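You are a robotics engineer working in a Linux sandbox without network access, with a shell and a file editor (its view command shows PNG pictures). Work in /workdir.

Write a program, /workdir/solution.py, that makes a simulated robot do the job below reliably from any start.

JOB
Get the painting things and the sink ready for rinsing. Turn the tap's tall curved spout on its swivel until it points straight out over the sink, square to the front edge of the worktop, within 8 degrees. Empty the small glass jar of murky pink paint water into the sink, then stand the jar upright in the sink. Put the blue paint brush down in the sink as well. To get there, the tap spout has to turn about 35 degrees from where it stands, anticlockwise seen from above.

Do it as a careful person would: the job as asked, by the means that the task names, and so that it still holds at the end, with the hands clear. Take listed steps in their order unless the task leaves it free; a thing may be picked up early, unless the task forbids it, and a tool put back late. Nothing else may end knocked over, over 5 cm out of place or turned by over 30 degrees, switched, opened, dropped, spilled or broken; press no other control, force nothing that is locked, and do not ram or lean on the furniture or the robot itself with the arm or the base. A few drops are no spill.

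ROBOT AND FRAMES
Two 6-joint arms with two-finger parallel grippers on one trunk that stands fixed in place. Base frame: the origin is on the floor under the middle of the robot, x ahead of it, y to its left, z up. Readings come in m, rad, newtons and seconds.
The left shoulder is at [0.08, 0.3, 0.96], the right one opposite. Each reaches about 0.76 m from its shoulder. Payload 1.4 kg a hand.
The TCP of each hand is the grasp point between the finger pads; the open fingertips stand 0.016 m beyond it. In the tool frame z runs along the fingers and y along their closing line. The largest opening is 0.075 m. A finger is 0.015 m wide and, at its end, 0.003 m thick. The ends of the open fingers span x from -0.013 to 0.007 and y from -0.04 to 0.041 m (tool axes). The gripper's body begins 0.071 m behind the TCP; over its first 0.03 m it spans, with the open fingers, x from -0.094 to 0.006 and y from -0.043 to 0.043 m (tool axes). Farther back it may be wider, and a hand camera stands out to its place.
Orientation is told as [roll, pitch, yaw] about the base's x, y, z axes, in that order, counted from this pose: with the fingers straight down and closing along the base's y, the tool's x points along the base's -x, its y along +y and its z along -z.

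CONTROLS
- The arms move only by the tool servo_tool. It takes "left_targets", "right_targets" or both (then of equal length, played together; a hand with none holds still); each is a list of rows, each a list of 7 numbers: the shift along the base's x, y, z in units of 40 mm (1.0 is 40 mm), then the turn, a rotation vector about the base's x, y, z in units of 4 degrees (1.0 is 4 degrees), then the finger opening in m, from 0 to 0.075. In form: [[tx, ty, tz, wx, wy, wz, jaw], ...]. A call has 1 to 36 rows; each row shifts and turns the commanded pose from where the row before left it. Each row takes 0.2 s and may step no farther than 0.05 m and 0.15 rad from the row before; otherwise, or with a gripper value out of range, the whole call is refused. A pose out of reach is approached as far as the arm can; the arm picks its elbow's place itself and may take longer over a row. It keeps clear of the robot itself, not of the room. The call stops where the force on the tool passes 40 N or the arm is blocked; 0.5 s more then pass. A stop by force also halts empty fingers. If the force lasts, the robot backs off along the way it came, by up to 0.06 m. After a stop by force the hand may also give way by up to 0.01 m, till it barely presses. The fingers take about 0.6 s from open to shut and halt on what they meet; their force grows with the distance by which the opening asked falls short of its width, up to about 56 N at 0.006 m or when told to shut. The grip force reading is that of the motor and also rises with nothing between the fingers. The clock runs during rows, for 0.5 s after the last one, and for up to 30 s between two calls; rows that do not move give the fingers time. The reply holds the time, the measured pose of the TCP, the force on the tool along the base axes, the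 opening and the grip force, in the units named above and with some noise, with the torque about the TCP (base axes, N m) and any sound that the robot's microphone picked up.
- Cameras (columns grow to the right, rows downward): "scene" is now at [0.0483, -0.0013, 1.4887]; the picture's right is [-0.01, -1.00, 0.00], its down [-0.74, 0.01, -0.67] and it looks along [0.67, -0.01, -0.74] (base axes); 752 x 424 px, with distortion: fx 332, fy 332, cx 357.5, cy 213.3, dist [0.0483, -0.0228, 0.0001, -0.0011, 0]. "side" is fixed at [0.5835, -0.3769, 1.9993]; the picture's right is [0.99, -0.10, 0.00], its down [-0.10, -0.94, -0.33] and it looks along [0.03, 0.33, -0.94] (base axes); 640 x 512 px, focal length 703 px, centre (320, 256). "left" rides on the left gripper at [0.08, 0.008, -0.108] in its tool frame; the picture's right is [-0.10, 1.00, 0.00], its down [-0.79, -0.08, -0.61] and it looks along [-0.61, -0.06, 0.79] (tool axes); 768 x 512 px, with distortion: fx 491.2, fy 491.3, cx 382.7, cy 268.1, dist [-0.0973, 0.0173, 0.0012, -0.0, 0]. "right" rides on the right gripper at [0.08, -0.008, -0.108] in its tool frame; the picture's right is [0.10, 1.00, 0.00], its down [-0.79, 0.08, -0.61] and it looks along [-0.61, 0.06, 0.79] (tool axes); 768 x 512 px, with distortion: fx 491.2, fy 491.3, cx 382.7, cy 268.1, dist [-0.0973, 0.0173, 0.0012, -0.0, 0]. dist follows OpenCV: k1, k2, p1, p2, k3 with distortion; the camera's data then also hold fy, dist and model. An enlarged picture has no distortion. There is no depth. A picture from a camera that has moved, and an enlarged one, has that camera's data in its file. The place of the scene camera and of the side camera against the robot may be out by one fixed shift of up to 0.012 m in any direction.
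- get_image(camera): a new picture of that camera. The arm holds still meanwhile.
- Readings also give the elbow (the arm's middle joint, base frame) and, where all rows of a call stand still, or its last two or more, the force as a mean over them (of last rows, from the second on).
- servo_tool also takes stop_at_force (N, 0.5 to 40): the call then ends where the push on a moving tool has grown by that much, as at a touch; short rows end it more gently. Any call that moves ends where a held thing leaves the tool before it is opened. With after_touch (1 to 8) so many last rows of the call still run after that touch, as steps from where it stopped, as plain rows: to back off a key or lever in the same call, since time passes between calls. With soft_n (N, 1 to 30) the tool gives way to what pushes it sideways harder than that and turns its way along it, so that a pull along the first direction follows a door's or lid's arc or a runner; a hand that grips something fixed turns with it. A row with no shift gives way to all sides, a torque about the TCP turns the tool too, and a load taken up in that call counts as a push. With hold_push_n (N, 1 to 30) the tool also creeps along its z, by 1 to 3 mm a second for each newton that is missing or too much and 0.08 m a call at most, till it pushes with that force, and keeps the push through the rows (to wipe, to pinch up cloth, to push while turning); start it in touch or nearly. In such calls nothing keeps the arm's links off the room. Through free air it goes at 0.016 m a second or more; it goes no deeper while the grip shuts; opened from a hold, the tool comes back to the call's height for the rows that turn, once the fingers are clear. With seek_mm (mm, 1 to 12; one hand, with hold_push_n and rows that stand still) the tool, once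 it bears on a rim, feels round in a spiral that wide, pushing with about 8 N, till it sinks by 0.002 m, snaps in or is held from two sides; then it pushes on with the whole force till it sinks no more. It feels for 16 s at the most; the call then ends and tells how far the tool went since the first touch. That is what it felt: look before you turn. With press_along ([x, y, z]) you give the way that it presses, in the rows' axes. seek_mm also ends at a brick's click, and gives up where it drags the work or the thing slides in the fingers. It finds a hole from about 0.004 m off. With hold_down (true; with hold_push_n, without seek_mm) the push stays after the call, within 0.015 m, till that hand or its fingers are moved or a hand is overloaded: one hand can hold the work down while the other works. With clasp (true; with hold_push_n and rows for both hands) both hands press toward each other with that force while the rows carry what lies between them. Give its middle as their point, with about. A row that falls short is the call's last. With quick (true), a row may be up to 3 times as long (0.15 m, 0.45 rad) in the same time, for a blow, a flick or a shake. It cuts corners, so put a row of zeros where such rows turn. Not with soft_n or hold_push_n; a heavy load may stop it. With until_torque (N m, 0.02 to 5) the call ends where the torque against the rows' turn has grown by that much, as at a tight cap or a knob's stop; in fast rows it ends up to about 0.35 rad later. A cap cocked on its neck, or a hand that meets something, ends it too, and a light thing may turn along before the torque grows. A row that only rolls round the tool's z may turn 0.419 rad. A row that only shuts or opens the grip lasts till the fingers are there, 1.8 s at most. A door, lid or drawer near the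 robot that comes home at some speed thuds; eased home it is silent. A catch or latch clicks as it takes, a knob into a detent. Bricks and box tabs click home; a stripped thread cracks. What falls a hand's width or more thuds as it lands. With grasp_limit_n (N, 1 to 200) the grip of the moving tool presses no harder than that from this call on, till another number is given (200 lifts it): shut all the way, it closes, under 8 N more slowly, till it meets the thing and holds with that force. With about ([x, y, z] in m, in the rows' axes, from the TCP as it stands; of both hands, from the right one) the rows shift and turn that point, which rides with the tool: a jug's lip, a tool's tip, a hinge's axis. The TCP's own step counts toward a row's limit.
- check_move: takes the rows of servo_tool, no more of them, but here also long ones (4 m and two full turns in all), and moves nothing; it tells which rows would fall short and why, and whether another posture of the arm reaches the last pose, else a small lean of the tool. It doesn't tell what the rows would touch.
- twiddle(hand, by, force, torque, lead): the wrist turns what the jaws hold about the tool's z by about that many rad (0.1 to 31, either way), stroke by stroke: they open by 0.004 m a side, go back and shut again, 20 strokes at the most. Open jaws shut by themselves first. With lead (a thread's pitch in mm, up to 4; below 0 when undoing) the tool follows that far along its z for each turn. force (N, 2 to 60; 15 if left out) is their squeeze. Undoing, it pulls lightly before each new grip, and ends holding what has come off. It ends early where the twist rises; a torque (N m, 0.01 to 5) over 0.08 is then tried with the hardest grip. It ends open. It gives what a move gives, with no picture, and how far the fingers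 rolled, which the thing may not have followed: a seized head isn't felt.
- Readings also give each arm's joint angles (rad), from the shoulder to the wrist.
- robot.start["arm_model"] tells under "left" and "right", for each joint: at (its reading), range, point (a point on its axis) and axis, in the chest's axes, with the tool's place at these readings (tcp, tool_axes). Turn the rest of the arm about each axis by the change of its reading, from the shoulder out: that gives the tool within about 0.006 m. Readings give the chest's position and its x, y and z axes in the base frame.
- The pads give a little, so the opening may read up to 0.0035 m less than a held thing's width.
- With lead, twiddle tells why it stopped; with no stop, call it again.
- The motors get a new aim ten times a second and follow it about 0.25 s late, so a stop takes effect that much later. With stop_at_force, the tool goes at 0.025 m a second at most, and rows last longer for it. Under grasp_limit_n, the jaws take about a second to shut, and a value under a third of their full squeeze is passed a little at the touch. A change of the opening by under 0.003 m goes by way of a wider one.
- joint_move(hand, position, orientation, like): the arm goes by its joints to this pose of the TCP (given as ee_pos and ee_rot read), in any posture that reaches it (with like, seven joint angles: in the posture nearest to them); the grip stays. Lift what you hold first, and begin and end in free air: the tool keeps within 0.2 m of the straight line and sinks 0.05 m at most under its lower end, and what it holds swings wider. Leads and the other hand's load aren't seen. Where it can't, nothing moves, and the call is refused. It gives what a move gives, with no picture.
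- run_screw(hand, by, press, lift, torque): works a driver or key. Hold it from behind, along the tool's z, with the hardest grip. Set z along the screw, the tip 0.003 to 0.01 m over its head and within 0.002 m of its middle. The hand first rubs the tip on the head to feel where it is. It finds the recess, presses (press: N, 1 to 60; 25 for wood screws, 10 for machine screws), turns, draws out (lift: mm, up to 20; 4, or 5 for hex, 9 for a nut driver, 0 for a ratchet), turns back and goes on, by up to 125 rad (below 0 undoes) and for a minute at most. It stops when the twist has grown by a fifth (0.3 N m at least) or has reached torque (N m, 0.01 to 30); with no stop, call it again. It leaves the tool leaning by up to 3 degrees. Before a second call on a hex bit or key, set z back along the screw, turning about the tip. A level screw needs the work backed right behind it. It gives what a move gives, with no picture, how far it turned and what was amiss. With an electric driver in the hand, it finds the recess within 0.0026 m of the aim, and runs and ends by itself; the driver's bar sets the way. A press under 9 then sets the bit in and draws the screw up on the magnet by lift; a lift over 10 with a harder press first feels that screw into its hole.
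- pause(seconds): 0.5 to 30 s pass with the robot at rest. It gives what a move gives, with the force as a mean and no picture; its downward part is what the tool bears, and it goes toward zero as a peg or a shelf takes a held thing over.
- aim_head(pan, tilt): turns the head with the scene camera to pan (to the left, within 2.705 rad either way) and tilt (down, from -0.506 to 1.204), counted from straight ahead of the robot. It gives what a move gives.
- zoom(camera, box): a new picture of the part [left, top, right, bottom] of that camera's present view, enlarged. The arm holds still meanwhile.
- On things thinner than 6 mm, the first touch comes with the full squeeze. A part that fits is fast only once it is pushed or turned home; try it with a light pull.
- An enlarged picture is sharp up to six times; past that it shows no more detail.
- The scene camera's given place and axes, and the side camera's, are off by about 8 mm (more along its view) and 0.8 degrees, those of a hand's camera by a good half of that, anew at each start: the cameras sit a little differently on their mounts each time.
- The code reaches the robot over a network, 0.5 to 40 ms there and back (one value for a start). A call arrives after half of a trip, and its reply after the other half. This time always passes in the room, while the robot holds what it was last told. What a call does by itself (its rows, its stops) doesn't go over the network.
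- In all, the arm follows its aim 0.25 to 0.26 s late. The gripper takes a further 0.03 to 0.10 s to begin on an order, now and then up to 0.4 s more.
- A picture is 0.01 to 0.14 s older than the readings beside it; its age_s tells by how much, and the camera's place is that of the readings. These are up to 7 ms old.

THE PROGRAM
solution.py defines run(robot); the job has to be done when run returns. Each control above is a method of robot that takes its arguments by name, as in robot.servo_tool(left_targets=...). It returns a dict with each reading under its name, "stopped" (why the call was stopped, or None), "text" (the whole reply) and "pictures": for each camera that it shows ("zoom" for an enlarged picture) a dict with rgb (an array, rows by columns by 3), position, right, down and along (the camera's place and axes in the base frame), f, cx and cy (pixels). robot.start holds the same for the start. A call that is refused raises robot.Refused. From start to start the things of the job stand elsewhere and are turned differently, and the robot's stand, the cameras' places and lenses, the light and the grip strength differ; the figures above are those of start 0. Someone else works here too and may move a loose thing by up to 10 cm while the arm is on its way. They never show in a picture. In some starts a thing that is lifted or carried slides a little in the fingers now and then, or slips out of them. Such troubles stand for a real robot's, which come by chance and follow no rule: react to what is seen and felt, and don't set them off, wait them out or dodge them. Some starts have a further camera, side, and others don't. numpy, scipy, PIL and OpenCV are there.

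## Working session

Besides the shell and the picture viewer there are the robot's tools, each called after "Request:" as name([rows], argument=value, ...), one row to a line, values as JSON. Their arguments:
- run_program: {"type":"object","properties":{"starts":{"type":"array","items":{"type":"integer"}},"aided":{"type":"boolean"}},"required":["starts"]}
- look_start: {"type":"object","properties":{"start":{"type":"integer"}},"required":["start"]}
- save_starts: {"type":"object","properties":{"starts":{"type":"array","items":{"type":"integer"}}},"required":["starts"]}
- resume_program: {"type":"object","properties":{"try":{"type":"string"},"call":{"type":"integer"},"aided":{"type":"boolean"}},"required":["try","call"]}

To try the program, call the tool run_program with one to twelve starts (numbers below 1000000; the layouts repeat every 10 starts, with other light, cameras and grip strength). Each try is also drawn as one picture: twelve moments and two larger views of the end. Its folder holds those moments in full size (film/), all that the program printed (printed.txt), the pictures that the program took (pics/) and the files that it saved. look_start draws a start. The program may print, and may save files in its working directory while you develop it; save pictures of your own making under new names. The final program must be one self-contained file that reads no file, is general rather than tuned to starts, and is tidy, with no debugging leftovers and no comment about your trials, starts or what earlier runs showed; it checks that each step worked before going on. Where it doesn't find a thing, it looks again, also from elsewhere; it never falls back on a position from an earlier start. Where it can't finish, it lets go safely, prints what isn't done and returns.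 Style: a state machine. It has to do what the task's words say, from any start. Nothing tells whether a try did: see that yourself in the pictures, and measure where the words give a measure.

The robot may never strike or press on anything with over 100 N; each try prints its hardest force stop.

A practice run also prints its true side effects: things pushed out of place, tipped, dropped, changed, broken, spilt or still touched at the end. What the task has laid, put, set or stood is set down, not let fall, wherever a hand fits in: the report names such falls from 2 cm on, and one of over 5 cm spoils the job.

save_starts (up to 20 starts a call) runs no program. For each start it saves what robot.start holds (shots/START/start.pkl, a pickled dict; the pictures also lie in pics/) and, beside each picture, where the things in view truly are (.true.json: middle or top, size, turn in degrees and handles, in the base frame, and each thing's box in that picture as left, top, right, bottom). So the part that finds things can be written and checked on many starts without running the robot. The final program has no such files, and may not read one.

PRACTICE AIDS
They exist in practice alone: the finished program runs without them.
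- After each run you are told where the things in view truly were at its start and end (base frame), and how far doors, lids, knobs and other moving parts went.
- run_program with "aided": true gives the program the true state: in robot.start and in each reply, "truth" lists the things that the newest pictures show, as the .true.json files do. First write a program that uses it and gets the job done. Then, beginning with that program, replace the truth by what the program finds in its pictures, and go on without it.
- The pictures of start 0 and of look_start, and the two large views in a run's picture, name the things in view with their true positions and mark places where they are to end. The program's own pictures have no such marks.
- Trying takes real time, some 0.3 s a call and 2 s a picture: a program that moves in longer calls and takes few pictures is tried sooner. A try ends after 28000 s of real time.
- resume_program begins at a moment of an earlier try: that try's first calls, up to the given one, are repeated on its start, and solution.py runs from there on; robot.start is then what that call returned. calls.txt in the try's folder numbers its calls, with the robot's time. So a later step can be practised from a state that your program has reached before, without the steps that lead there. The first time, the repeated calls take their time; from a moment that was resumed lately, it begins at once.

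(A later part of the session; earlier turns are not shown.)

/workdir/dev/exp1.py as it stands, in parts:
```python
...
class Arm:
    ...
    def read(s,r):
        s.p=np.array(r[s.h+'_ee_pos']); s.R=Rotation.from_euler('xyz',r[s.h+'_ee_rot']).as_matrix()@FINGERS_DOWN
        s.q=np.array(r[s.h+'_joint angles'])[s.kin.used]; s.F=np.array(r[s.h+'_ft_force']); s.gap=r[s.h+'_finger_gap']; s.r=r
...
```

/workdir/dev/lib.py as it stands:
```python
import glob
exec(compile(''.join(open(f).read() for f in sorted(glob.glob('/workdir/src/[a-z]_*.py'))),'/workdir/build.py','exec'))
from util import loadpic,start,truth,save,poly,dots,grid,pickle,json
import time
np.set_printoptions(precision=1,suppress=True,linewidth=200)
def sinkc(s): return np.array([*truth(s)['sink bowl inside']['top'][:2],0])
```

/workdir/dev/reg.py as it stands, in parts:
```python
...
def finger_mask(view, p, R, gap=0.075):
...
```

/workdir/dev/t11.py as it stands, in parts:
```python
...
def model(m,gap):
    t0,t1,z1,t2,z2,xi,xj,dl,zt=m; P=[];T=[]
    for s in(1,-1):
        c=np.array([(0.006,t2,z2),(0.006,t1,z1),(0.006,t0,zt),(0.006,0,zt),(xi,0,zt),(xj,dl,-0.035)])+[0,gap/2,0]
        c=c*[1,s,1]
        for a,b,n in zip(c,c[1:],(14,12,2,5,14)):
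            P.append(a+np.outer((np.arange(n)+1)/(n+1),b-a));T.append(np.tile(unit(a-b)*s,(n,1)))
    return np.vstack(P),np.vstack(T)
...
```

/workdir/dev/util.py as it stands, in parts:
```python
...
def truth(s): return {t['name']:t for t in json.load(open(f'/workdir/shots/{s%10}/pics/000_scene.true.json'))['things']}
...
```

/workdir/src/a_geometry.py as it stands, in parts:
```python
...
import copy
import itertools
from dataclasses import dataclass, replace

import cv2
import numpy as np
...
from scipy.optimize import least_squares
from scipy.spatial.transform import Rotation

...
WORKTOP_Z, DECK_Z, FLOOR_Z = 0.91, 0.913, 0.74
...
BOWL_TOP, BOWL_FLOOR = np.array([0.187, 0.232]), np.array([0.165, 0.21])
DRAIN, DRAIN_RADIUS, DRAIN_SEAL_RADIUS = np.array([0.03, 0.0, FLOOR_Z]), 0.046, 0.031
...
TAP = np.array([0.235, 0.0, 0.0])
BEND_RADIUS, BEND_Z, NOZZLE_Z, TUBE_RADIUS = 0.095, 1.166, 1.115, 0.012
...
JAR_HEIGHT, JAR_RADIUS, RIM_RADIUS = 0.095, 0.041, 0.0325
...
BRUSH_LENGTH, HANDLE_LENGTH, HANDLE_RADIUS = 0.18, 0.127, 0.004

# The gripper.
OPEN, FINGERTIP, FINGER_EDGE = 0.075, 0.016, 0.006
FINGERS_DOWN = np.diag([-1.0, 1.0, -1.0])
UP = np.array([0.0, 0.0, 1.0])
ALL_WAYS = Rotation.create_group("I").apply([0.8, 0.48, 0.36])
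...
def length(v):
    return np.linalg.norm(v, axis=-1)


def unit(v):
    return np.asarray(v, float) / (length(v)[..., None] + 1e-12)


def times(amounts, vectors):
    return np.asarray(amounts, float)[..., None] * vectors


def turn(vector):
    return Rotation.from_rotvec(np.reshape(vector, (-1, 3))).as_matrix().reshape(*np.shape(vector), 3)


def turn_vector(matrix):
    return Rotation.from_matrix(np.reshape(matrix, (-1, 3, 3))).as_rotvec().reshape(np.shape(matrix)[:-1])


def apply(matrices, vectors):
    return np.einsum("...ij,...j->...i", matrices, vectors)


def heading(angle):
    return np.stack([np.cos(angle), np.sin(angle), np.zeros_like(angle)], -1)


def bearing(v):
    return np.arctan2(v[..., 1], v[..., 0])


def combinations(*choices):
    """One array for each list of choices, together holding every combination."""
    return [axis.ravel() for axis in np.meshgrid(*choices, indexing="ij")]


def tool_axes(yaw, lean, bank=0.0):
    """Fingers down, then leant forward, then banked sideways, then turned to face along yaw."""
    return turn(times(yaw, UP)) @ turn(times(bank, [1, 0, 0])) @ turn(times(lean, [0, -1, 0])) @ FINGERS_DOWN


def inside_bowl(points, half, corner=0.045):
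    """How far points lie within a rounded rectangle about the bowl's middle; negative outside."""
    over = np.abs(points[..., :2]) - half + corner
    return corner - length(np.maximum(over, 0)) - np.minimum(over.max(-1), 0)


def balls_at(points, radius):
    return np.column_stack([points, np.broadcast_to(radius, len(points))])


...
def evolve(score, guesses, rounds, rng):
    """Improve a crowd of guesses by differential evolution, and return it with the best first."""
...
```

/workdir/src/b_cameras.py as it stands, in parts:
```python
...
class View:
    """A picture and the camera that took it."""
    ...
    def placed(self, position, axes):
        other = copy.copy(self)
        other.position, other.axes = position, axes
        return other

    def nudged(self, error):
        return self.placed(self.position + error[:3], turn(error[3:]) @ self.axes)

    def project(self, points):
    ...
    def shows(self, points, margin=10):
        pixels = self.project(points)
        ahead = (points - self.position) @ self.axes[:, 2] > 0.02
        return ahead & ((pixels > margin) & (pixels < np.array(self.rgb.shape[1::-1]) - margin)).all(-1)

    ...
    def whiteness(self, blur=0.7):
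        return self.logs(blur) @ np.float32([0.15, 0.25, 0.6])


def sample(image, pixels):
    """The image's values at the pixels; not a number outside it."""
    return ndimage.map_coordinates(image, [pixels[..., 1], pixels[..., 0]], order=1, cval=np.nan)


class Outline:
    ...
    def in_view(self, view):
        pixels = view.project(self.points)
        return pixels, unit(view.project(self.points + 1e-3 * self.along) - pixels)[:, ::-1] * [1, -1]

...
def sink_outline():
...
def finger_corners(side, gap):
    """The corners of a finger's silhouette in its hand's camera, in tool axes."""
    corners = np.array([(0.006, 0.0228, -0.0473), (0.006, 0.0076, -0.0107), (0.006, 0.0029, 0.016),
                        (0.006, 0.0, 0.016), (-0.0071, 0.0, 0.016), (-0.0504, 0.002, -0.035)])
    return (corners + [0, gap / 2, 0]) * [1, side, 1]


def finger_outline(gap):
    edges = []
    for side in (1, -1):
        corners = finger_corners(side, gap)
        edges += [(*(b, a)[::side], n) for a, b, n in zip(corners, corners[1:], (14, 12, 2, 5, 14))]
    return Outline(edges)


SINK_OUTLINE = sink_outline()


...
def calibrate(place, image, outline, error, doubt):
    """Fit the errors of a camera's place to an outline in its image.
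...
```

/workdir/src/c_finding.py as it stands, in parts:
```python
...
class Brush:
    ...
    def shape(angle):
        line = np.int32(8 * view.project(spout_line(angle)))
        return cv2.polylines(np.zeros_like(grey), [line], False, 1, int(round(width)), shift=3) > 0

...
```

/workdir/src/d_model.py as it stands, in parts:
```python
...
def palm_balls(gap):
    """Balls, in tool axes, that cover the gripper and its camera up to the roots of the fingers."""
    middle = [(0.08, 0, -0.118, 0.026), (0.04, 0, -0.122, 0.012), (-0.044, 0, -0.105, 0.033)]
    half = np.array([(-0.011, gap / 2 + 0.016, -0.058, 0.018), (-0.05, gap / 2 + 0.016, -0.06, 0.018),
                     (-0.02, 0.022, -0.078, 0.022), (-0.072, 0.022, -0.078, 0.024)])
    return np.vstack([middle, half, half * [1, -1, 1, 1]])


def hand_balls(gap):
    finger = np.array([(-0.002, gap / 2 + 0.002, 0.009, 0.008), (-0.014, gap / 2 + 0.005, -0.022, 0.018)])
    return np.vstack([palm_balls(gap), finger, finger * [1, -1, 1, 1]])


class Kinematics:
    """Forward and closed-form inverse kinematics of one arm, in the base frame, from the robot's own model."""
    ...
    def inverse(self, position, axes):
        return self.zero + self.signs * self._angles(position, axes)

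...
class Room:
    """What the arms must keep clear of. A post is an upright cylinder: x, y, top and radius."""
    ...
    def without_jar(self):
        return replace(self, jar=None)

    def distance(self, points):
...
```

```bash
cd /workdir; export OMP_NUM_THREADS=1 OPENBLAS_NUM_THREADS=1
python - <<'E'
f='src/b_cameras.py'; s=open(f).read()
s=s.replace('''SINK_OUTLINE = sink_outline()
''','''def finger_mask(view, gap):
    """The pixels of a hand camera, placed in tool axes, that its own gripper hides."""
    mask = np.zeros(view.rgb.shape[:2], np.uint8)
    parts = [np.vstack([finger_corners(side, gap), (0.007, side * (gap / 2 + 0.034), -0.06)]) for side in (1, -1)]
    for part in parts + [list(itertools.product((-0.05, 0.007), (-0.07, 0.07), (-0.058, -0.075)))]:
        cv2.fillConvexPoly(mask, cv2.convexHull(np.int32(view.project(part))), 1)
    return cv2.dilate(mask, np.ones((25, 25), np.uint8)) > 0


SINK_OUTLINE = sink_outline()
''')
open(f,'w').write(s)
f='src/a_geometry.py'; s=open(f).read()
s=s.replace("import itertools\n","import itertools\nfrom collections import Counter\n").replace("import dataclass, replace\n","import dataclass, replace\nfrom enum import Enum, auto\n").replace("import Rotation","import Rotation, Slerp")
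open(f,'w').write(s)
E
cat > src/e_robot.py <<'E'
# ---------------------------------------------------------------------------------------------
# The head and the arms
# ---------------------------------------------------------------------------------------------

class Setback(Exception):
    """A step did not work out."""


class Head:
    """The head camera. Its error is the shift and turn that take it into the sink's frame."""

    TILT = 0.74
    DOUBT = np.diag([0.06, 0.2, 0.012, 0.03, 0.03, 0.04]) ** 2

    def __init__(self, robot):
        self.robot = robot
        self.error = np.array([-0.65, 0, 0, 0, 0, 0.0])
        self.pan = self.whole = None

    @property
    def base(self):
        return self.error[:3] * [1, 1, 0]

    def aim(self, pan):
        """Turn the head and calibrate it against the sink. False if the sink is not made out."""
        if pan != self.pan:
            self.robot.aim_head(pan=float(pan), tilt=self.TILT)
            self.robot.pause(seconds=0.5)
            view = self._picture()
            error, _, share = calibrate(view.nudged, view.whiteness(), SINK_OUTLINE, self.error, self.DOUBT)
            self.pan = None
            if share > 0.7:
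                self.pan, self.error, self.whole = pan, error, view.nudged(error)
        return pan == self.pan

    def _picture(self):
        return View(self.robot.get_image(camera="scene")["pictures"]["scene"])

    def look(self):
        return self._picture().nudged(self.error)

    def zoom(self, point, radius):
        pixels = np.clip(self.whole.project(point + radius * ALL_WAYS), 0, self.whole.rgb.shape[1::-1])
        box = [int(edge) for edge in (*pixels.min(0), *pixels.max(0))]
        return View(self.robot.zoom(camera="scene", box=box)["pictures"]["zoom"]).nudged(self.error)


class Arm:
    """One arm. Its error holds six joint offsets, the base's place, and its camera's shift and turn."""

    DOUBT = np.diag([0.012, 0.01, 0.015, 0.045, 0.025, 0.05, 0.018, 0.015, 0.004] + [0.006] * 3 + [0.005] * 3) ** 2
    DRIFT = np.diag([0.002] * 6 + [0.001] * 3 + [0.0002] * 6) ** 2
    PARKED = np.array([-0.9, -0.7, 1.9, 1.2, np.pi / 2, 0.0])
    BRISK, GENTLE, SLOW = 0.03, 0.015, 0.005

    def __init__(self, robot, side):
        self.robot, self.side = robot, side
        self.model = Kinematics(robot.start["arm_model"][side], np.array(robot.start["chest position"]))
        self.error, self.doubt = np.zeros(15), self.DOUBT
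        self._read(robot.start)
        self.command, self.trim, self.jaw = self.reading, np.zeros(3), OPEN
        self.load = np.zeros((0, 4))
        view, (position, axes) = View(robot.start["pictures"][side]), self.reading
        self.camera = view.placed(axes.T @ (view.position - position), axes.T @ view.axes)

    def _read(self, reply):
        axes = Rotation.from_euler("xyz", reply[f"{self.side}_ee_rot"]).as_matrix() @ FINGERS_DOWN
        self.reading = np.array(reply[f"{self.side}_ee_pos"]), axes
        self.gap = reply[f"{self.side}_finger_gap"]

    # Where the arm truly is.

    @property
    def joints(self):
        return self.model.inverse(*self.reading)

    @property
    def pose(self):
        return self.pose_at(self.joints, self.error)

    @property
    def shoulder(self):
        return self.model.base + self.error[6:9]

    @property
    def hand(self):
        return np.vstack([hand_balls(self.gap), self.load])

    def pose_at(self, joints, error):
        position, axes = self.model.forward(joints + error[:6])
        return position + error[6:9], axes

    def joints_for(self, position, axes):
        return self.model.inverse(position - self.error[6:9], axes) - self.error[:6]

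    def balls(self, joints, hand):
        middles, radii = self.model.balls(joints + self.error[:6], hand)
        return middles + self.error[6:9], radii

    def clearance(self, joints, room, hand):
        middles, radii = self.balls(joints, hand)
        from_trunk = length((middles - self.error[6:9])[..., :2]) - TRUNK_RADIUS
        return (np.minimum(room.distance(middles), from_trunk) - radii).min(-1)

    # Looking.

    def view_at(self, view, joints, error):
        (position, axes), mount = self.pose_at(joints, error), self.camera.nudged(error[9:])
        return view.placed(position + axes @ mount.position, axes @ mount.axes)

    def look(self):
        view = View(self.robot.get_image(camera=self.side)["pictures"][self.side])
        axes = view.axes @ self.camera.axes.T
        self.reading = view.position - axes @ self.camera.position, axes
        return self.view_at(view, self.joints, self.error)

    def hidden_pixels(self):
        return finger_mask(self.camera.nudged(self.error[9:]), self.gap)

    def calibrate_camera(self, view):
        """Learn from the fingers in a picture how the camera sits on the hand."""
        return self._learn(lambda error: self.camera.nudged(error[9:]), view.whiteness(), finger_outline(self.gap))

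    def calibrate_joints(self, view):
        """Learn from the sink in a picture, just taken, where the arm truly is."""
        joints, image = self.joints, np.where(self.hidden_pixels(), np.nan, view.whiteness())
        return self._learn(lambda error: self.view_at(view, joints, error), image, SINK_OUTLINE)

    def _learn(self, place, image, outline):
        error, doubt, share = calibrate(place, image, outline, self.error, self.doubt + self.DRIFT)
        if share > 0.7:
            self.error, self.doubt = error, doubt
        return share > 0.7

    # Moving.

    def _play(self, commands, **options):
        rows = []
        for position, axes in commands:
            shift, spin = position - self.command[0], turn_vector(axes @ self.command[1].T)
            rows.append(np.r_[shift / 0.04, np.degrees(spin) / 4, self.jaw].tolist())
            self.command = position, axes
        for first in range(0, len(rows), 36):
            reply = self.robot.servo_tool(**{f"{self.side}_targets": rows[first:first + 36]}, **options)
            self._read(reply)
            if reply["stopped"] or any("out of reach" in key for key in reply):
                self.command, self.trim = self.reading, np.zeros(3)
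                raise Setback(f"the {self.side} arm stopped: {reply['stopped'] or 'out of reach'}")

    def follow(self, positions, axes, pace=GENTLE):
        """Move through one pose or several, easing in and out; pace is the mean step of a row."""
        joints = self.joints_for(np.reshape(positions, (-1, 3)), np.reshape(axes, (-1, 3, 3)))
        positions, axes = self.model.forward(joints)
        positions = np.vstack([self.command[0], positions + self.trim])
        turns = Rotation.from_matrix([self.command[1], *axes])
        legs = np.maximum(length(np.diff(positions, axis=0)), (turns[1:] * turns[:-1].inv()).magnitude() / 3)
        marks = np.r_[0, np.cumsum(legs + 1e-6)]
        speeds = np.convolve(np.ones(int(np.ceil(marks[-1] / pace))), np.ones(3))
        stops = np.minimum(np.cumsum(np.r_[speeds, 0]) * marks[-1] / speeds.sum(), marks[-1])
        self._play(zip(np.transpose([np.interp(stops, marks, axis) for axis in positions.T]),
                       Slerp(marks, turns)(stops).as_matrix()))

    def settle(self, position, axes, pace=GENTLE):
        """Move to a pose, then lead the command until the soft joints have really brought the hand there."""
        self.follow(position, axes, pace)
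        for _ in range(4):
            miss = position - self.pose[0]
            if length(miss) < 0.0012:
                break
            self.trim = np.clip(self.trim + 0.8 * miss, -0.012, 0.012)
            self.follow(position, axes, pace)

    def set_jaw(self, opening, force=200):
        self.jaw = opening
        self._play([self.command] * 5, grasp_limit_n=force)

    def travel(self, goal, room):
        """Go to a posture by a smooth way round whatever is in the room."""
        start, part, rng = self.joints, np.linspace(0, 1, 31), np.random.default_rng(0)

        def way(bows):
            return start + times(part, goal - start) + np.sin(np.pi * np.outer(part, [1, 2])) @ bows.reshape(-1, 2, 6)

        def score(bows):
            joints = way(bows)
            cramped = (np.maximum(1 - self.clearance(joints, room, self.hand) / 0.06, 0) ** 4
                       + np.maximum(1 - self.model.slack(joints) / 0.1, 0) ** 4)
            return -cramped.sum(1) - 0.3 * (bows ** 2).sum(1)

        for spread in (0.15, 0.3, 0.5):
            guesses = np.linspace(0, spread, 60)[:, None] * rng.standard_normal((60, 12))
            joints = way(evolve(score, guesses, 30, rng)[0])[0]
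            clear, slack = self.clearance(joints, room, self.hand), self.model.slack(joints)
            if clear.min() > min(0.015, *clear[[0, -1]]) - 0.003 and slack.min() >= min(0.01, *slack[[0, -1]]):
                self.trim = np.zeros(3)
                return self.follow(*self.pose_at(joints[1:], self.error), self.BRISK)
        raise Setback(f"the {self.side} arm has no free way")

    def rise(self):
        """Lift the camera straight up, leaning the hand no more than the wrist needs."""
        position, axes = self.pose
        camera, sideways = position + axes @ self.camera.position, np.cross(position - self.shoulder, UP)
        cameras = camera + times(np.linspace(0, max(1.2 - camera[2], 0), 13)[np.r_[0, 0:13]], UP)
        leant = turn(times(np.linspace(0, 1.4, 71), unit(sideways))) @ axes
        positions = cameras[:, None] - leant @ self.camera.position
        slack = self.model.slack(self.joints_for(positions, np.broadcast_to(leant, (14, 71, 3, 3))))
        least = np.minimum(slack, 0.1).argmax(1)
        self.follow(positions[np.arange(14), least], leant[least])

    def park(self, room):
        if length(self.joints - self.PARKED) > 0.1:
            self.travel(self.PARKED, room)


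E
sed -i 's/^FINGERS_DOWN = .*/&\nTRUNK_RADIUS = 0.12/; s/^# The gripper\./# The robot./' src/a_geometry.py
cat > src/f_plans.py <<'E'
# ---------------------------------------------------------------------------------------------
# Planning
# ---------------------------------------------------------------------------------------------

@dataclass
class Way:
    """Poses for one hand to take in turn. At an ease of 1 it keeps 15 mm and 0.1 rad to spare."""

    arm: Arm
    positions: np.ndarray
    axes: np.ndarray
    ease: float
    worth: float

    def __getitem__(self, index):
        return self.positions[index], self.axes[index]

    @property
    def first_joints(self):
        return self.arm.joints_for(*self[0])

    def shifted(self, shift):
        return replace(self, positions=self.positions + shift)

    def leading_to(self, *later):
        """The same way, judged together with those that have to follow it."""
        ways = (self, *later)
        return replace(self, ease=min(way.ease for way in ways), worth=sum(way.worth for way in ways))


def best_way(arm, room, positions, axes, hand, liking=0.0):
    """The best of many ways, given as arrays of ways by poses."""
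    axes = np.broadcast_to(axes, (*positions.shape, 3))
    joints = arm.joints_for(positions, axes)
    ease = arm.model.slack(joints).min(1) / 0.1
    within = ease > 0
    if within.any():
        ease[within] = np.minimum(ease[within], arm.clearance(joints[within], room, hand).min(1) / 0.015)
    worth = liking - 4 * np.exp(-1.5 * ease)
    best = worth.argmax()
    return Way(arm, positions[best], axes[best], ease[best], worth[best])


def choose(ways, purpose):
    possible = [way for way in ways if way.ease > LEAST_EASE]
    if not possible:
        raise Setback(f"no hand can {purpose}")
    return max(possible, key=lambda way: way.worth)


def lookouts(arm, room, points, rng):
    """Safe postures high over the worktop, and which of the points the hand camera shows in each."""
    joints = rng.uniform([-0.3, -0.5, 0.8, -0.2, 0.7, -1.7], [0.9, 0.9, 2.2, 1.4, 2.4, 1.7], (1500, 6))
    joints = joints[(arm.clearance(joints, room, arm.hand) > 0.08) & (arm.pose_at(joints, arm.error)[0][:, 2] < 1.25)]
    free = 1.0 - arm.hidden_pixels()
    views = [arm.view_at(arm.camera, posture, arm.error) for posture in joints]
    return joints, np.array([view.shows(points, 30) & (sample(free, view.project(points)) > 0.5) for view in views])


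def plan_calibration(arm, room, rng):
    """The posture whose picture of the sink tells the most about the arm's errors."""
    joints, shown = lookouts(arm, room, SINK_OUTLINE.points, rng)

    def gain(k):
        pixels, normals = SINK_OUTLINE.in_view(arm.view_at(arm.camera, joints[k], arm.error))
        views = [arm.view_at(arm.camera, joints[k], arm.error + 1e-5 * step) for step in np.eye(15)]
        effect = np.array([((view.project(SINK_OUTLINE.points) - pixels) * normals).sum(1)[shown[k]] for view in views])
        information = np.linalg.slogdet(np.eye(15) + arm.doubt @ effect @ effect.T / 1e-9)[1]
        return information - length(joints[k] - arm.joints)

    return joints[max(np.argsort(-shown.sum(1))[:60], key=gain)]


def plan_swing(arm, room):
    """Poses: before the nozzle, round it along its arc as far toward straight as the arm can, and off it."""
    skew, lean, height, left_over = combinations(np.radians([-15, 0, 15]), np.radians(np.arange(70, 121, 5)),
                                                 [0.014, 0.03], np.linspace(0, 0.7, 8))
    angles = np.linspace(room.spout, left_over * room.spout, 8, axis=1)[:, np.r_[0, 0:8, 7]]
    nozzle = TAP - 2 * BEND_RADIUS * heading(angles) + times(NOZZLE_Z + height[:, None], UP)
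    yaw = bearing(nozzle - arm.shoulder) + skew[:, None]
    positions = nozzle - times([0.06] + [0.0] * 8 + [0.06], heading(yaw))
    liking = -1.0 * (left_over > 0) - 2 * left_over - 0.1 * np.abs(lean - np.pi / 2) - 0.1 * np.abs(skew)
    return best_way(arm, room, positions, tool_axes(yaw, lean[:, None]), palm_balls(OPEN), liking)


def held_jar(lean):
    """The jar in tool axes, when its neck is gripped at this lean."""
    axis = tool_axes(0.0, lean).T @ UP
    return Jar(NECK_GRIP * axis, axis)


def plan_jar_pick(arm, room, lean):
    """Poses: looking down on the rim, level with the neck, round the neck, and lifted."""
    yaw = np.radians(np.arange(-120, 121, 5))[:, None]
    neck = room.jar.rim - NECK_GRIP * UP
    positions = neck - times([0.05, 0.05, 0, 0], heading(yaw)) + times([0.075, 0, 0, CARRY_Z - neck[2]], UP)
    liking = -0.1 * np.abs(yaw[:, 0] - bearing(neck - arm.shoulder))
    return best_way(arm, room.without_jar(), positions, tool_axes(yaw, lean), hand_balls(OPEN), liking)


def plan_pour(arm, room, start, jar):
    """Poses: from start over the bowl and down, then from the fifth on tipping the held jar over its lip."""
    x, y, z, swing, skew = combinations(np.linspace(-0.09, 0.06, 4), np.linspace(-0.13, 0.13, 6), [0.88, 0.93, 0.98],
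                                        np.radians(np.arange(-120, 121, 15)), np.radians(np.arange(-45, 46, 15)))
    forward = heading(bearing(start[1][:, 2]) + swing + skew)
    lip = np.column_stack([x, y, z])
    upright = turn(times(swing, UP)) @ start[1]
    from_lip = -RIM_RADIUS * forward - upright @ jar.rim
    over = (lip + from_lip) * [1, 1, 0] + start[0][2] * UP
    part = np.linspace(0.25, 1, 4)
    tips = turn(times(np.linspace(0, POUR_TILT, 9), np.cross(UP, forward)[:, None]))
    positions = np.hstack([start[0] + times(part, (over - start[0])[:, None]),
                           lip[:, None] + apply(tips, from_lip[:, None])])
    axes = np.hstack([turn(times(np.outer(swing, part), UP)) @ start[1], tips @ upright[:, None]])
    liking = 2 * np.minimum(inside_bowl(lip, BOWL_TOP), 0.14) - (z - 0.88) - 0.3 * skew ** 2 - 0.03 * np.abs(swing)
    hand = np.vstack([hand_balls(OPEN), balls_at([jar.rim - 0.045 * jar.axis], 0.05)])
    return best_way(arm, room.without_jar(), positions, axes, hand, liking)


def plan_jar_stand(arm, room, lean):
    """Poses: over a spot of the bowl's floor that leaves room for the brush, just over it, down, and off."""
    x, y, yaw = combinations(np.linspace(-0.09, 0.1, 9), np.linspace(-0.145, 0.145, 13),
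                             np.radians(np.arange(-90, 91, 10)))
    foot = np.column_stack([x, y, 0 * x + FLOOR_Z])
    flat = length(foot - DRAIN) > DRAIN_RADIUS + JAR_RADIUS + 0.012
    foot, yaw = foot[flat], yaw[flat, None]
    positions = (foot[:, None] + times(JAR_HEIGHT - NECK_GRIP + np.array([0.08, 0.02, 0, 0.05]), UP)
                 - times([0, 0, 0, 0.02], heading(yaw)))
    liking = 2 * np.minimum(length(foot - [-0.05, 0.03, FLOOR_Z]), 0.2)
    return best_way(arm, room.without_jar(), positions, tool_axes(yaw, lean), hand_balls(OPEN), liking)


def brush_poses(points, axes, heights):
    """Where the TCP is when the fingertips are at these heights over points of a level surface."""
    tips = np.array(list(itertools.product((-0.007, FINGER_EDGE), (-0.006, 0.006), [FINGERTIP])))
    down = points - 0.012 * axes[:, :, 2] * [1, 1, 0] - times((axes[:, 2] @ tips.T).min(1), UP)
    return down[:, None] + times(heights, UP), axes[:, None]


def plan_brush_pick(arm, room, brush, lean):
    """Poses: looking down on the brush, just over it, round its middle, and lifted."""
    flip, bank = combinations([0, np.pi], np.radians(np.arange(-24, 25, 4)))
    poses = brush_poses(brush.middle, tool_axes(brush.direction + flip, lean, bank), [0.06, 0.018, 0, 0.05])
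    return best_way(arm, room, *poses, palm_balls(BRUSH_GAP), -6 * bank ** 2 - 0.3 * lean ** 2)


def plan_brush_lay(arm, room, lean):
    """Poses: over a free place of the bowl's floor, just over it, down, and off."""
    x, y, yaw, bank = combinations(np.linspace(-0.09, 0.06, 7), np.linspace(-0.14, 0.14, 11),
                                   np.radians(np.arange(-105, 106, 15)), np.radians(np.arange(-30, 31, 10)))
    middle = np.column_stack([x, y, 0 * x + FLOOR_Z])
    line = middle[:, None] + times(np.linspace(-0.5, 0.5, 9) * BRUSH_LENGTH, heading(yaw)[:, None])
    free = (room.distance(line + 0.03 * UP).min(1) > 0.029) & (length(middle - DRAIN) > DRAIN_RADIUS + 0.015)
    liking = -1.5 * bank ** 2 + 3 * np.minimum(line[..., 0].min(1) + 0.04, 0)
    poses = brush_poses(middle[free], tool_axes(yaw[free], lean, bank[free]), [0.07, 0.018, 0, 0.06])
    return best_way(arm, room, *poses, palm_balls(BRUSH_GAP), liking[free])


E
sed -i 's/^RIM_CLEAR = .*/&\nNECK_GRIP, CARRY_Z, POUR_TILT = 0.005, 1.03, np.radians(125)\nBRUSH_GAP = 0.028\nLEAST_EASE = 0.4/' src/a_geometry.py
cat > dev/fake.py <<'E'
from lib import *
class FakeRobot:
    def __init__(s,k): s.start=start(k)
def setup(k):
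    r=FakeRobot(k); c=sinkc(k); T=truth(k); arms=[Arm(r,h) for h in('left','right')]
    for a in arms: a.error[6:9]=-c
    j=np.array(T['rinse jar']['centre'])-c; j[2]=1.005; b=np.array(T['blue wash brush']['centre'])-c; b[2]=0.91
    my=T['mug']['centre'][1]-c[1] if 'mug' in T else b[1]+0.3
    room=Room(np.radians(-35),[(-0.1,-0.65,1.12,0.23),(0.04,my+0.15,1.17,0.24)],Jar(j,UP))
    return arms,room,Brush(b,np.radians(T['blue wash brush']['yaw']))
E
cat > dev/t20.py <<'E'
from fake import *
for k in range(10):
    arms,room,brush=setup(k); t0=time.time(); print('== layout',k)
    for it in range(4):
        ws=[plan_swing(a,room) for a in arms]; w=max(ws,key=lambda w:w.worth)
        ang=bearing(TAP-w.positions[-2]); print('  swing',w.arm.side,round(w.ease,2),'to',round(np.degrees(ang)),'lean',round(np.degrees(np.arccos(-w.axes[0][2,2]))),end=';'); room.spout=ang
        if abs(ang)<0.01: break
    print()
    for a in arms:
        for lean in (50,57,64):
            L=np.radians(lean); p=plan_jar_pick(a,room,L)
            if p.ease<0: continue
            po=plan_pour(a,room,p[3],held_jar(L)); st=plan_jar_stand(a,room,L)
            print('  ',a.side,lean,'pick %.1f yaw %.0f pour %.1f'%(p.ease,np.degrees(bearing(p.axes[0][:,2])),po.ease),po.positions[4]*100,'yaw %.0f'%np.degrees(bearing(po.axes[4][:,2])),'stand %.1f'%st.ease,st.positions[2]*100,'%.0f'%np.degrees(bearing(st.axes[0][:,2])),'worth %.2f'%p.leading_to(po,st).worth)
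    print('  t',round(time.time()-t0,1))
E
cd dev; python t20.py
```

```text
== layout 0
  swing right 3.2 to 0 lean 95;
   left 50 pick 4.8 yaw -50 pour -1.5 [-2.1 10.5 87.5] yaw -110 stand -1.5 [  5.3 -14.5  83. ] -90 worth -75.28
   left 57 pick 4.6 yaw -50 pour -1.5 [-2.1  5.3 87.5] yaw -110 stand -0.1 [-1.9 14.5 83. ] -20 worth -42.11
   left 64 pick 3.9 yaw -45 pour -1.5 [-2.4  5.4 87.5] yaw -105 stand 0.2 [-4.2  7.3 83. ] -50 worth -40.80
   right 50 pick 5.0 yaw 30 pour 0.9 [-9.8  0.5 97.5] yaw -30 stand 2.6 [  0.5 -12.1  83. ] -40 worth -0.91
   right 57 pick 5.1 yaw 30 pour 1.8 [ -9.  -11.1  97.5] yaw 60 stand 3.3 [  5.3 -12.1  83. ] -20 worth 0.06
   right 64 pick 4.9 yaw 30 pour 1.8 [-4.  -5.8 97.5] yaw 45 stand 2.9 [  7.6 -12.1  83. ] -20 worth 0.06
  t 0.5
== layout 1
  swing right 3.13 to 0 lean 90;
   left 57 pick 1.7 yaw -75 pour -1.5 [-1.7 -5.5 87.5] yaw -120 stand -1.2 [-6.6 12.1 83. ] -60 worth -63.10
   left 64 pick 2.7 yaw -90 pour -1.5 [-1.7 -5.5 87.5] yaw -120 stand -0.4 [-1.9 14.5 83. ] -20 worth -45.03
   right 50 pick 5.0 yaw 5 pour 1.4 [-9.3  5.8 97.5] yaw -55 stand 3.1 [  7.6 -12.1  83. ] -20 worth -0.14
   right 57 pick 5.1 yaw 5 pour 1.8 [-4.3  5.8 92.5] yaw -55 stand 3.9 [10.  -9.7 83. ] 0 worth 0.23
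   right 64 pick 4.1 yaw 5 pour 1.8 [-4.3  0.6 92.5] yaw -55 stand 2.9 [ 10.  -12.1  83. ] -20 worth 0.19
  t 0.4
== layout 2
  swing left 1.42 to -14 lean 115;  swing right 3.12 to 0 lean 90;
   left 64 pick 2.1 yaw -60 pour -1.0 [-7.4 10.6 87.5] yaw -75 stand 1.5 [ 2.9 12.1 83. ] -10 worth -17.40
   right 50 pick 5.0 yaw 5 pour 1.0 [-10.1  -4.7  97.5] yaw -25 stand 1.9 [  2.9 -12.1  83. ] -10 worth -0.97
   right 57 pick 5.1 yaw 5 pour 1.8 [-10.1  -4.7  97.5] yaw -25 stand 2.8 [  5.3 -12.1  83. ] -10 worth -0.07
   right 64 pick 4.8 yaw 5 pour 1.8 [-7.9 -0.5 97.5] yaw 65 stand 2.8 [  7.6 -12.1  83. ] -10 worth -0.06
  t 0.3
== layout 3
  swing right 3.14 to 0 lean 90;
   left 50 pick 5.0 yaw -50 pour -1.5 [-1.5 -5.7 87.5] yaw -125 stand -1.5 [  5.3 -14.5  83. ] -90 worth -75.29
   left 57 pick 4.5 yaw -50 pour -1.5 [ 2.9  5.3 87.5] yaw -110 stand -0.4 [-9.  14.5 83. ] -30 worth -44.96
   left 64 pick 3.8 yaw -45 pour -1.5 [-6.8 -9.4 87.5] yaw 15 stand -0.2 [-9.  14.5 83. ] -10 worth -43.17
   right 50 pick 5.0 yaw 30 pour 1.0 [ -9.8 -10.9  97.5] yaw 30 stand 2.6 [  0.5 -12.1  83. ] -40 worth -0.79
   right 57 pick 5.1 yaw 30 pour 1.8 [-9.  -0.6 97.5] yaw 60 stand 3.3 [  5.3 -12.1  83. ] -20 worth 0.06
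   right 64 pick 4.9 yaw 30 pour 1.8 [-4.   4.6 97.5] yaw 45 stand 2.9 [  7.6 -12.1  83. ] -20 worth 0.06
  t 0.4
== layout 4
  swing left 3.19 to 0 lean 100;
   left 50 pick 5.0 yaw -25 pour 0.9 [-8.4 16.2 97.5] yaw -55 stand 1.6 [ 0.5  9.7 83. ] -30 worth -1.36
   left 57 pick 5.1 yaw -25 pour 1.2 [-8.4 16.2 97.5] yaw -55 stand 2.1 [-6.6 -4.8 83. ] -70 worth -0.82
   left 64 pick 5.1 yaw -25 pour 1.7 [-7.6  5.5 97.5] yaw -70 stand 2.5 [ 5.3 12.1 83. ] 10 worth -0.24
   right 50 pick 4.2 yaw 50 pour -1.1 [-10.1  -9.9  87.5] yaw -25 stand 1.6 [ 0.5 -9.7 83. ] 30 worth -19.90
   right 57 pick 4.6 yaw 50 pour 1.1 [ -7.9 -10.9  97.5] yaw 65 stand 1.7 [  2.9 -12.1  83. ] -10 worth -0.87
   right 64 pick 3.8 yaw 50 pour 1.4 [-7.9 -5.7 97.5] yaw 65 stand 2.5 [  5.3 -12.1  83. ] -10 worth -0.34
  t 0.4
== layout 5
  swing left 1.47 to -14 lean 115;  swing right 3.12 to 0 lean 90;
   left 50 pick 5.0 yaw -50 pour -1.5 [-2.1  0.1 87.5] yaw -110 stand 0.2 [-4.2  7.3 83. ] -50 worth -40.54
   left 57 pick 4.7 yaw -50 pour -1.1 [-7.9 16.1 92.5] yaw -65 stand 1.4 [ 0.5  9.7 83. ] -30 worth -21.83
   left 64 pick 4.0 yaw -45 pour 1.1 [-10.6  10.2  97.5] yaw 15 stand 1.5 [ 2.9 12.1 83. ] -10 worth -1.11
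   right 50 pick 5.0 yaw 30 pour 0.8 [ -9.  -16.2  97.5] yaw 45 stand 1.9 [  2.9 -12.1  83. ] -10 worth -1.16
   right 57 pick 5.1 yaw 30 pour 1.8 [-10.6   5.4  97.5] yaw -15 stand 2.8 [  5.3 -12.1  83. ] -10 worth -0.08
   right 64 pick 5.0 yaw 30 pour 1.8 [-8.2 -5.7 97.5] yaw 60 stand 2.8 [  7.6 -12.1  83. ] -10 worth -0.04
  t 0.4
== layout 6
  swing right 3.13 to 0 lean 90;
   left 50 pick 2.8 yaw -85 pour -1.5 [ 3.1  5.1 87.5] yaw -115 stand -1.5 [  5.3 -14.5  83. ] -90 worth -75.36
   left 57 pick 3.0 yaw -80 pour -1.5 [ 2.9 10.5 87.5] yaw -110 stand -0.1 [-6.6  7.3 83. ] -60 worth -42.55
   left 64 pick 2.9 yaw -65 pour -1.5 [-2.1  5.3 87.5] yaw -110 stand 0.5 [-6.6  4.8 83. ] -60 worth -39.65
   right 50 pick 5.0 yaw 15 pour 1.4 [-8.2  4.7 97.5] yaw 75 stand 3.1 [  7.6 -12.1  83. ] -20 worth -0.16
   right 57 pick 5.1 yaw 15 pour 1.8 [-4.  -5.8 97.5] yaw 60 stand 3.9 [10.  -9.7 83. ] 0 worth 0.18
   right 64 pick 4.2 yaw 15 pour 1.8 [ 1.  -5.8 87.5] yaw 45 stand 2.9 [ 10.  -12.1  83. ] -20 worth 0.15
  t 0.5
== layout 7
  swing left 3.2 to 0 lean 100;
   left 50 pick 4.6 yaw -50 pour -1.1 [-10.1   9.9  87.5] yaw 25 stand 1.6 [ 0.5  9.7 83. ] -30 worth -19.95
   left 57 pick 4.7 yaw -50 pour 1.1 [-7.9 10.9 97.5] yaw -65 stand 2.1 [-6.6 -4.8 83. ] -70 worth -0.89
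   left 64 pick 3.7 yaw -50 pour 1.4 [-7.9  5.7 97.5] yaw -65 stand 2.5 [ 5.3 12.1 83. ] 10 worth -0.40
   right 50 pick 5.0 yaw 30 pour -0.8 [ -8.2 -16.1  87.5] yaw 60 stand 1.6 [ 0.5 -9.7 83. ] 30 worth -13.79
   right 57 pick 5.0 yaw 30 pour 1.8 [ -8.2 -10.9  97.5] yaw 60 stand 1.7 [  5.3 -12.1  83. ] 10 worth -0.35
   right 64 pick 5.1 yaw 30 pour 1.0 [ -3.2 -16.1  97.5] yaw 60 stand 2.5 [  5.3 -12.1  83. ] -10 worth -0.67
  t 0.4
== layout 8
  swing left 1.45 to -14 lean 115;  swing right 3.12 to 0 lean 90;
   left 50 pick 3.1 yaw -55 pour -1.5 [-1.9 -5.3 87.5] yaw -115 stand 0.3 [-4.2  7.3 83. ] -50 worth -40.39
   left 57 pick 3.3 yaw -55 pour -0.6 [-7.6 15.9 87.5] yaw -70 stand 1.4 [ 0.5  9.7 83. ] -30 worth -10.00
   left 64 pick 3.2 yaw -55 pour 1.1 [-7.6 15.9 97.5] yaw -70 stand 1.5 [ 2.9 12.1 83. ] -10 worth -1.11
   right 50 pick 5.0 yaw 15 pour 0.8 [ -9.  -16.2  97.5] yaw 45 stand 1.9 [  2.9 -12.1  83. ] -10 worth -1.17
   right 57 pick 5.1 yaw 15 pour 1.8 [-10.6   5.4  97.5] yaw -15 stand 2.8 [  5.3 -12.1  83. ] -10 worth -0.07
   right 64 pick 5.1 yaw 15 pour 1.8 [-8.2 -5.7 97.5] yaw 60 stand 2.8 [  7.6 -12.1  83. ] -10 worth -0.05
  t 0.4
== layout 9
  swing right 3.13 to 0 lean 90;
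   left 57 pick 2.2 yaw -80 pour -1.5 [ 2.9 10.5 87.5] yaw -110 stand -0.3 [-6.6  7.3 83. ] -60 worth -44.06
   left 64 pick 2.7 yaw -85 pour -1.5 [-1.9 -5.3 87.5] yaw -115 stand 0.5 [-6.6  4.8 83. ] -60 worth -39.70
   right 50 pick 5.0 yaw 5 pour 1.4 [-9.3  0.6 97.5] yaw -55 stand 3.1 [  7.6 -12.1  83. ] -20 worth -0.13
   right 57 pick 5.1 yaw 5 pour 1.8 [-3.7 -0.6 97.5] yaw 65 stand 3.9 [10.  -9.7 83. ] 0 worth 0.17
   right 64 pick 4.2 yaw 5 pour 1.8 [-3.7 -0.6 92.5] yaw 65 stand 2.9 [ 10.  -12.1  83. ] -20 worth 0.19
  t 0.4
```

```bash
cd /workdir; export OMP_NUM_THREADS=1 OPENBLAS_NUM_THREADS=1
cat > dev/t21.py <<'E'
from fake import *
for k in range(10):
    arms,room,brush=setup(k); t0=time.time(); room.spout=0.0
    best=None
    for a in arms:
        for L in np.radians([57,64]):
            p=plan_jar_pick(a,room,L); st=plan_jar_stand(a,room,L); w=p.leading_to(plan_pour(a,room,p[3],held_jar(L)),st)
            if best is None or w.worth>best[0]: best=(w.worth,st)
    room.jar=Jar(best[1].positions[2]+0.005*UP,UP); print('== layout',k,room.jar.rim*100)
    for a in arms:
        o=[]
        for lean in (-15,0,12,24,36,48):
            L=np.radians(lean); p=plan_brush_pick(a,room,brush,L); l=plan_brush_lay(a,room,L)
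            bank=lambda w:np.degrees(np.arcsin(w.axes[0][2,1]))
            o.append('%d: %.1f b%.0f /%.1f b%.0f (%.0f,%.0f) w%.1f'%(lean,p.ease,bank(p),l.ease,bank(l),*l.positions[2][:2]*100,p.worth+l.worth) if min(p.ease,l.ease)>0 else '%d: %.1f/%.1f'%(lean,p.ease,l.ease))
        print('  ',a.side,' | '.join(o))
E
cd dev; python t21.py
```

```text
== layout 0 [  5.3 -12.1  83.5]
   left -15: 0.3/-0.5 | 0: 2.1/-1.5 | 12: 3.1/-1.5 | 24: 3.6/-1.5 | 36: 2.4/-0.2 | 48: 0.6/-0.1
   right -15: 1.0 b12 /2.6 b10 (-7,8) w-1.4 | 0: 0.1 b16 /3.2 b10 (-7,-3) w-3.8 | 12: 2.6 b-24 /3.2 b10 (-7,-5) w-1.3 | 24: 2.9 b-16 /3.2 b-10 (-7,-0) w-0.7 | 36: 2.4 b-12 /2.6 b-10 (-2,5) w-0.7 | 48: 0.4 b-4 /0.6 b-10 (3,11) w-4.1
== layout 1 [10.  -9.7 83.5]
   left -15: -3.0/-1.5 | 0: -1.5/-1.5 | 12: 2.8/-1.5 | 24: 3.0/-1.5 | 36: 2.4/-1.5 | 48: 0.5/-0.7
   right -15: -2.3/3.0 | 0: 0.6 b24 /3.4 b-10 (-4,-6) w-2.8 | 12: 2.9 b16 /3.5 b-10 (-4,-3) w-0.6 | 24: 3.4 b4 /3.4 b-10 (-4,-0) w-0.2 | 36: 2.4 b0 /2.6 b0 (1,8) w-0.3 | 48: 0.5 b4 /0.6 b-10 (-4,-1) w-3.8
== layout 2 [  7.6 -12.1  83.5]
   left -15: -3.0/0.8 | 0: -1.5/1.3 | 12: -1.5/-0.1 | 24: 2.7 b20 /0.4 b-30 (-2,11) w-3.5 | 36: 2.4 b0 /0.7 b-30 (0,11) w-2.2 | 48: 0.4 b4 /0.6 b10 (-9,4) w-4.2
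   right -15: 2.6 b4 /2.6 b10 (-7,-3) w-0.3 | 0: 2.9 b8 /2.8 b10 (-7,-8) w-0.4 | 12: 3.2 b-8 /2.8 b20 (-4,-8) w-0.4 | 24: 2.7 b-4 /2.9 b-20 (-4,-0) w-0.4 | 36: 2.4 b-4 /2.6 b-10 (-4,-1) w-0.5 | 48: 0.4 b4 /0.6 b-10 (0,8) w-4.1
== layout 3 [  5.3 -12.1  83.5]
   left -15: 2.0/-1.5 | 0: 2.7/-1.5 | 12: 2.8/-1.5 | 24: 2.7/-1.5 | 36: 2.3/-1.5 | 48: 0.4/-1.5
   right -15: -3.2/2.6 | 0: -1.5/3.3 | 12: -1.5/3.2 | 24: -1.5/3.2 | 36: -0.8/2.5 | 48: 0.4 b-4 /0.6 b10 (5,6) w-4.1
== layout 4 [ 5.3 12.1 83.5]
   left -15: -4.6/2.2 | 0: -2.7/1.9 | 12: 1.2 b-24 /1.6 b-20 (-7,5) w-2.5 | 24: 3.6 b0 /1.7 b20 (-4,6) w-0.6 | 36: 2.4 b0 /2.0 b10 (-7,3) w-0.6 | 48: 0.4 b-4 /0.6 b10 (-4,4) w-4.2
   right -15: -1.5/2.1 | 0: -1.5/1.9 | 12: -1.5/2.1 | 24: -1.5/1.7 | 36: -1.5/2.0 | 48: -1.5/0.6
== layout 5 [  7.6 -12.1  83.5]
   left -15: -5.3/0.9 | 0: 0.5 b-20 /1.3 b-30 (-5,9) w-3.8 | 12: 3.0/-0.1 | 24: 3.6 b0 /0.5 b-30 (-2,11) w-2.5 | 36: 3.3 b0 /0.7 b-30 (0,11) w-2.1 | 48: 2.7 b0 /0.6 b10 (-9,4) w-2.1
   right -15: -1.5/2.6 | 0: -1.5/2.8 | 12: -1.5/2.8 | 24: -1.5/2.9 | 36: -1.5/2.6 | 48: 1.1 b24 /0.6 b-10 (0,8) w-3.8
== layout 6 [10.  -9.7 83.5]
   left -15: -1.4/-0.5 | 0: 1.9/-1.5 | 12: 3.0/-1.5 | 24: 3.6/-1.5 | 36: 2.4/-0.2 | 48: 0.4/-0.0
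   right -15: 1.2 b0 /3.0 b0 (-4,-5) w-0.8 | 0: 1.9 b-16 /3.4 b-10 (-4,3) w-0.8 | 12: 2.9 b-12 /3.5 b10 (-4,0) w-0.4 | 24: 2.4 b-4 /3.4 b10 (-4,-2) w-0.3 | 36: 2.4 b0 /2.6 b0 (3,11) w-0.3 | 48: 0.4 b-4 /0.6 b10 (-4,-2) w-4.1
== layout 7 [  5.3 -12.1  83.5]
   left -15: -2.0/2.1 | 0: 2.0 b20 /1.8 b-20 (-4,8) w-1.4 | 12: 3.0 b8 /2.1 b-30 (-2,8) w-0.8 | 24: 3.6 b0 /1.7 b20 (-4,6) w-0.6 | 36: 2.4 b0 /2.0 b10 (-7,3) w-0.6 | 48: 0.4 b4 /0.6 b10 (3,9) w-4.0
   right -15: 1.4 b4 /2.1 b20 (-7,-6) w-1.0 | 0: 2.8 b-20 /1.8 b20 (-4,-8) w-1.2 | 12: 2.5 b-12 /1.5 b20 (-7,-8) w-1.1 | 24: 3.2 b-8 /1.7 b-20 (-4,-6) w-0.8 | 36: 2.4 b0 /2.0 b-10 (-7,-3) w-0.6 | 48: 0.4 b-4 /0.6 b-10 (-4,2) w-4.2
== layout 8 [  7.6 -12.1  83.5]
   left -15: 0.0 b8 /0.9 b-20 (-7,9) w-5.2 | 0: 2.5 b20 /1.3 b-30 (-5,9) w-1.9 | 12: 2.9/-0.1 | 24: 3.2 b4 /0.5 b-30 (-2,11) w-2.6 | 36: 2.4 b0 /0.7 b-30 (0,11) w-2.2 | 48: 0.4 b4 /0.6 b10 (-9,4) w-4.2
   right -15: -0.5/2.6 | 0: 2.5 b-24 /2.8 b10 (-7,-8) w-1.3 | 12: 2.1 b-12 /2.8 b20 (-4,-8) w-0.7 | 24: 2.7 b-4 /2.9 b-20 (-4,-0) w-0.4 | 36: 2.4 b0 /2.6 b-10 (-4,-1) w-0.4 | 48: 0.4 b4 /0.6 b-10 (0,8) w-4.1
== layout 9 [ 10.  -12.1  83.5]
   left -15: -2.6/-0.6 | 0: -1.5/-1.5 | 12: 1.8/-1.5 | 24: 3.1/-1.5 | 36: 2.4/-0.4 | 48: 0.4/-0.0
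   right -15: 1.9 b0 /3.0 b0 (-4,-3) w-0.4 | 0: 2.4 b-8 /3.4 b10 (-4,-6) w-0.3 | 12: 3.0 b-4 /3.5 b-10 (-4,-3) w-0.2 | 24: 3.3 b0 /3.4 b-10 (-4,-0) w-0.1 | 36: 2.4 b0 /2.6 b0 (3,8) w-0.3 | 48: 0.4 b4 /0.6 b-10 (-4,-4) w-4.1
```

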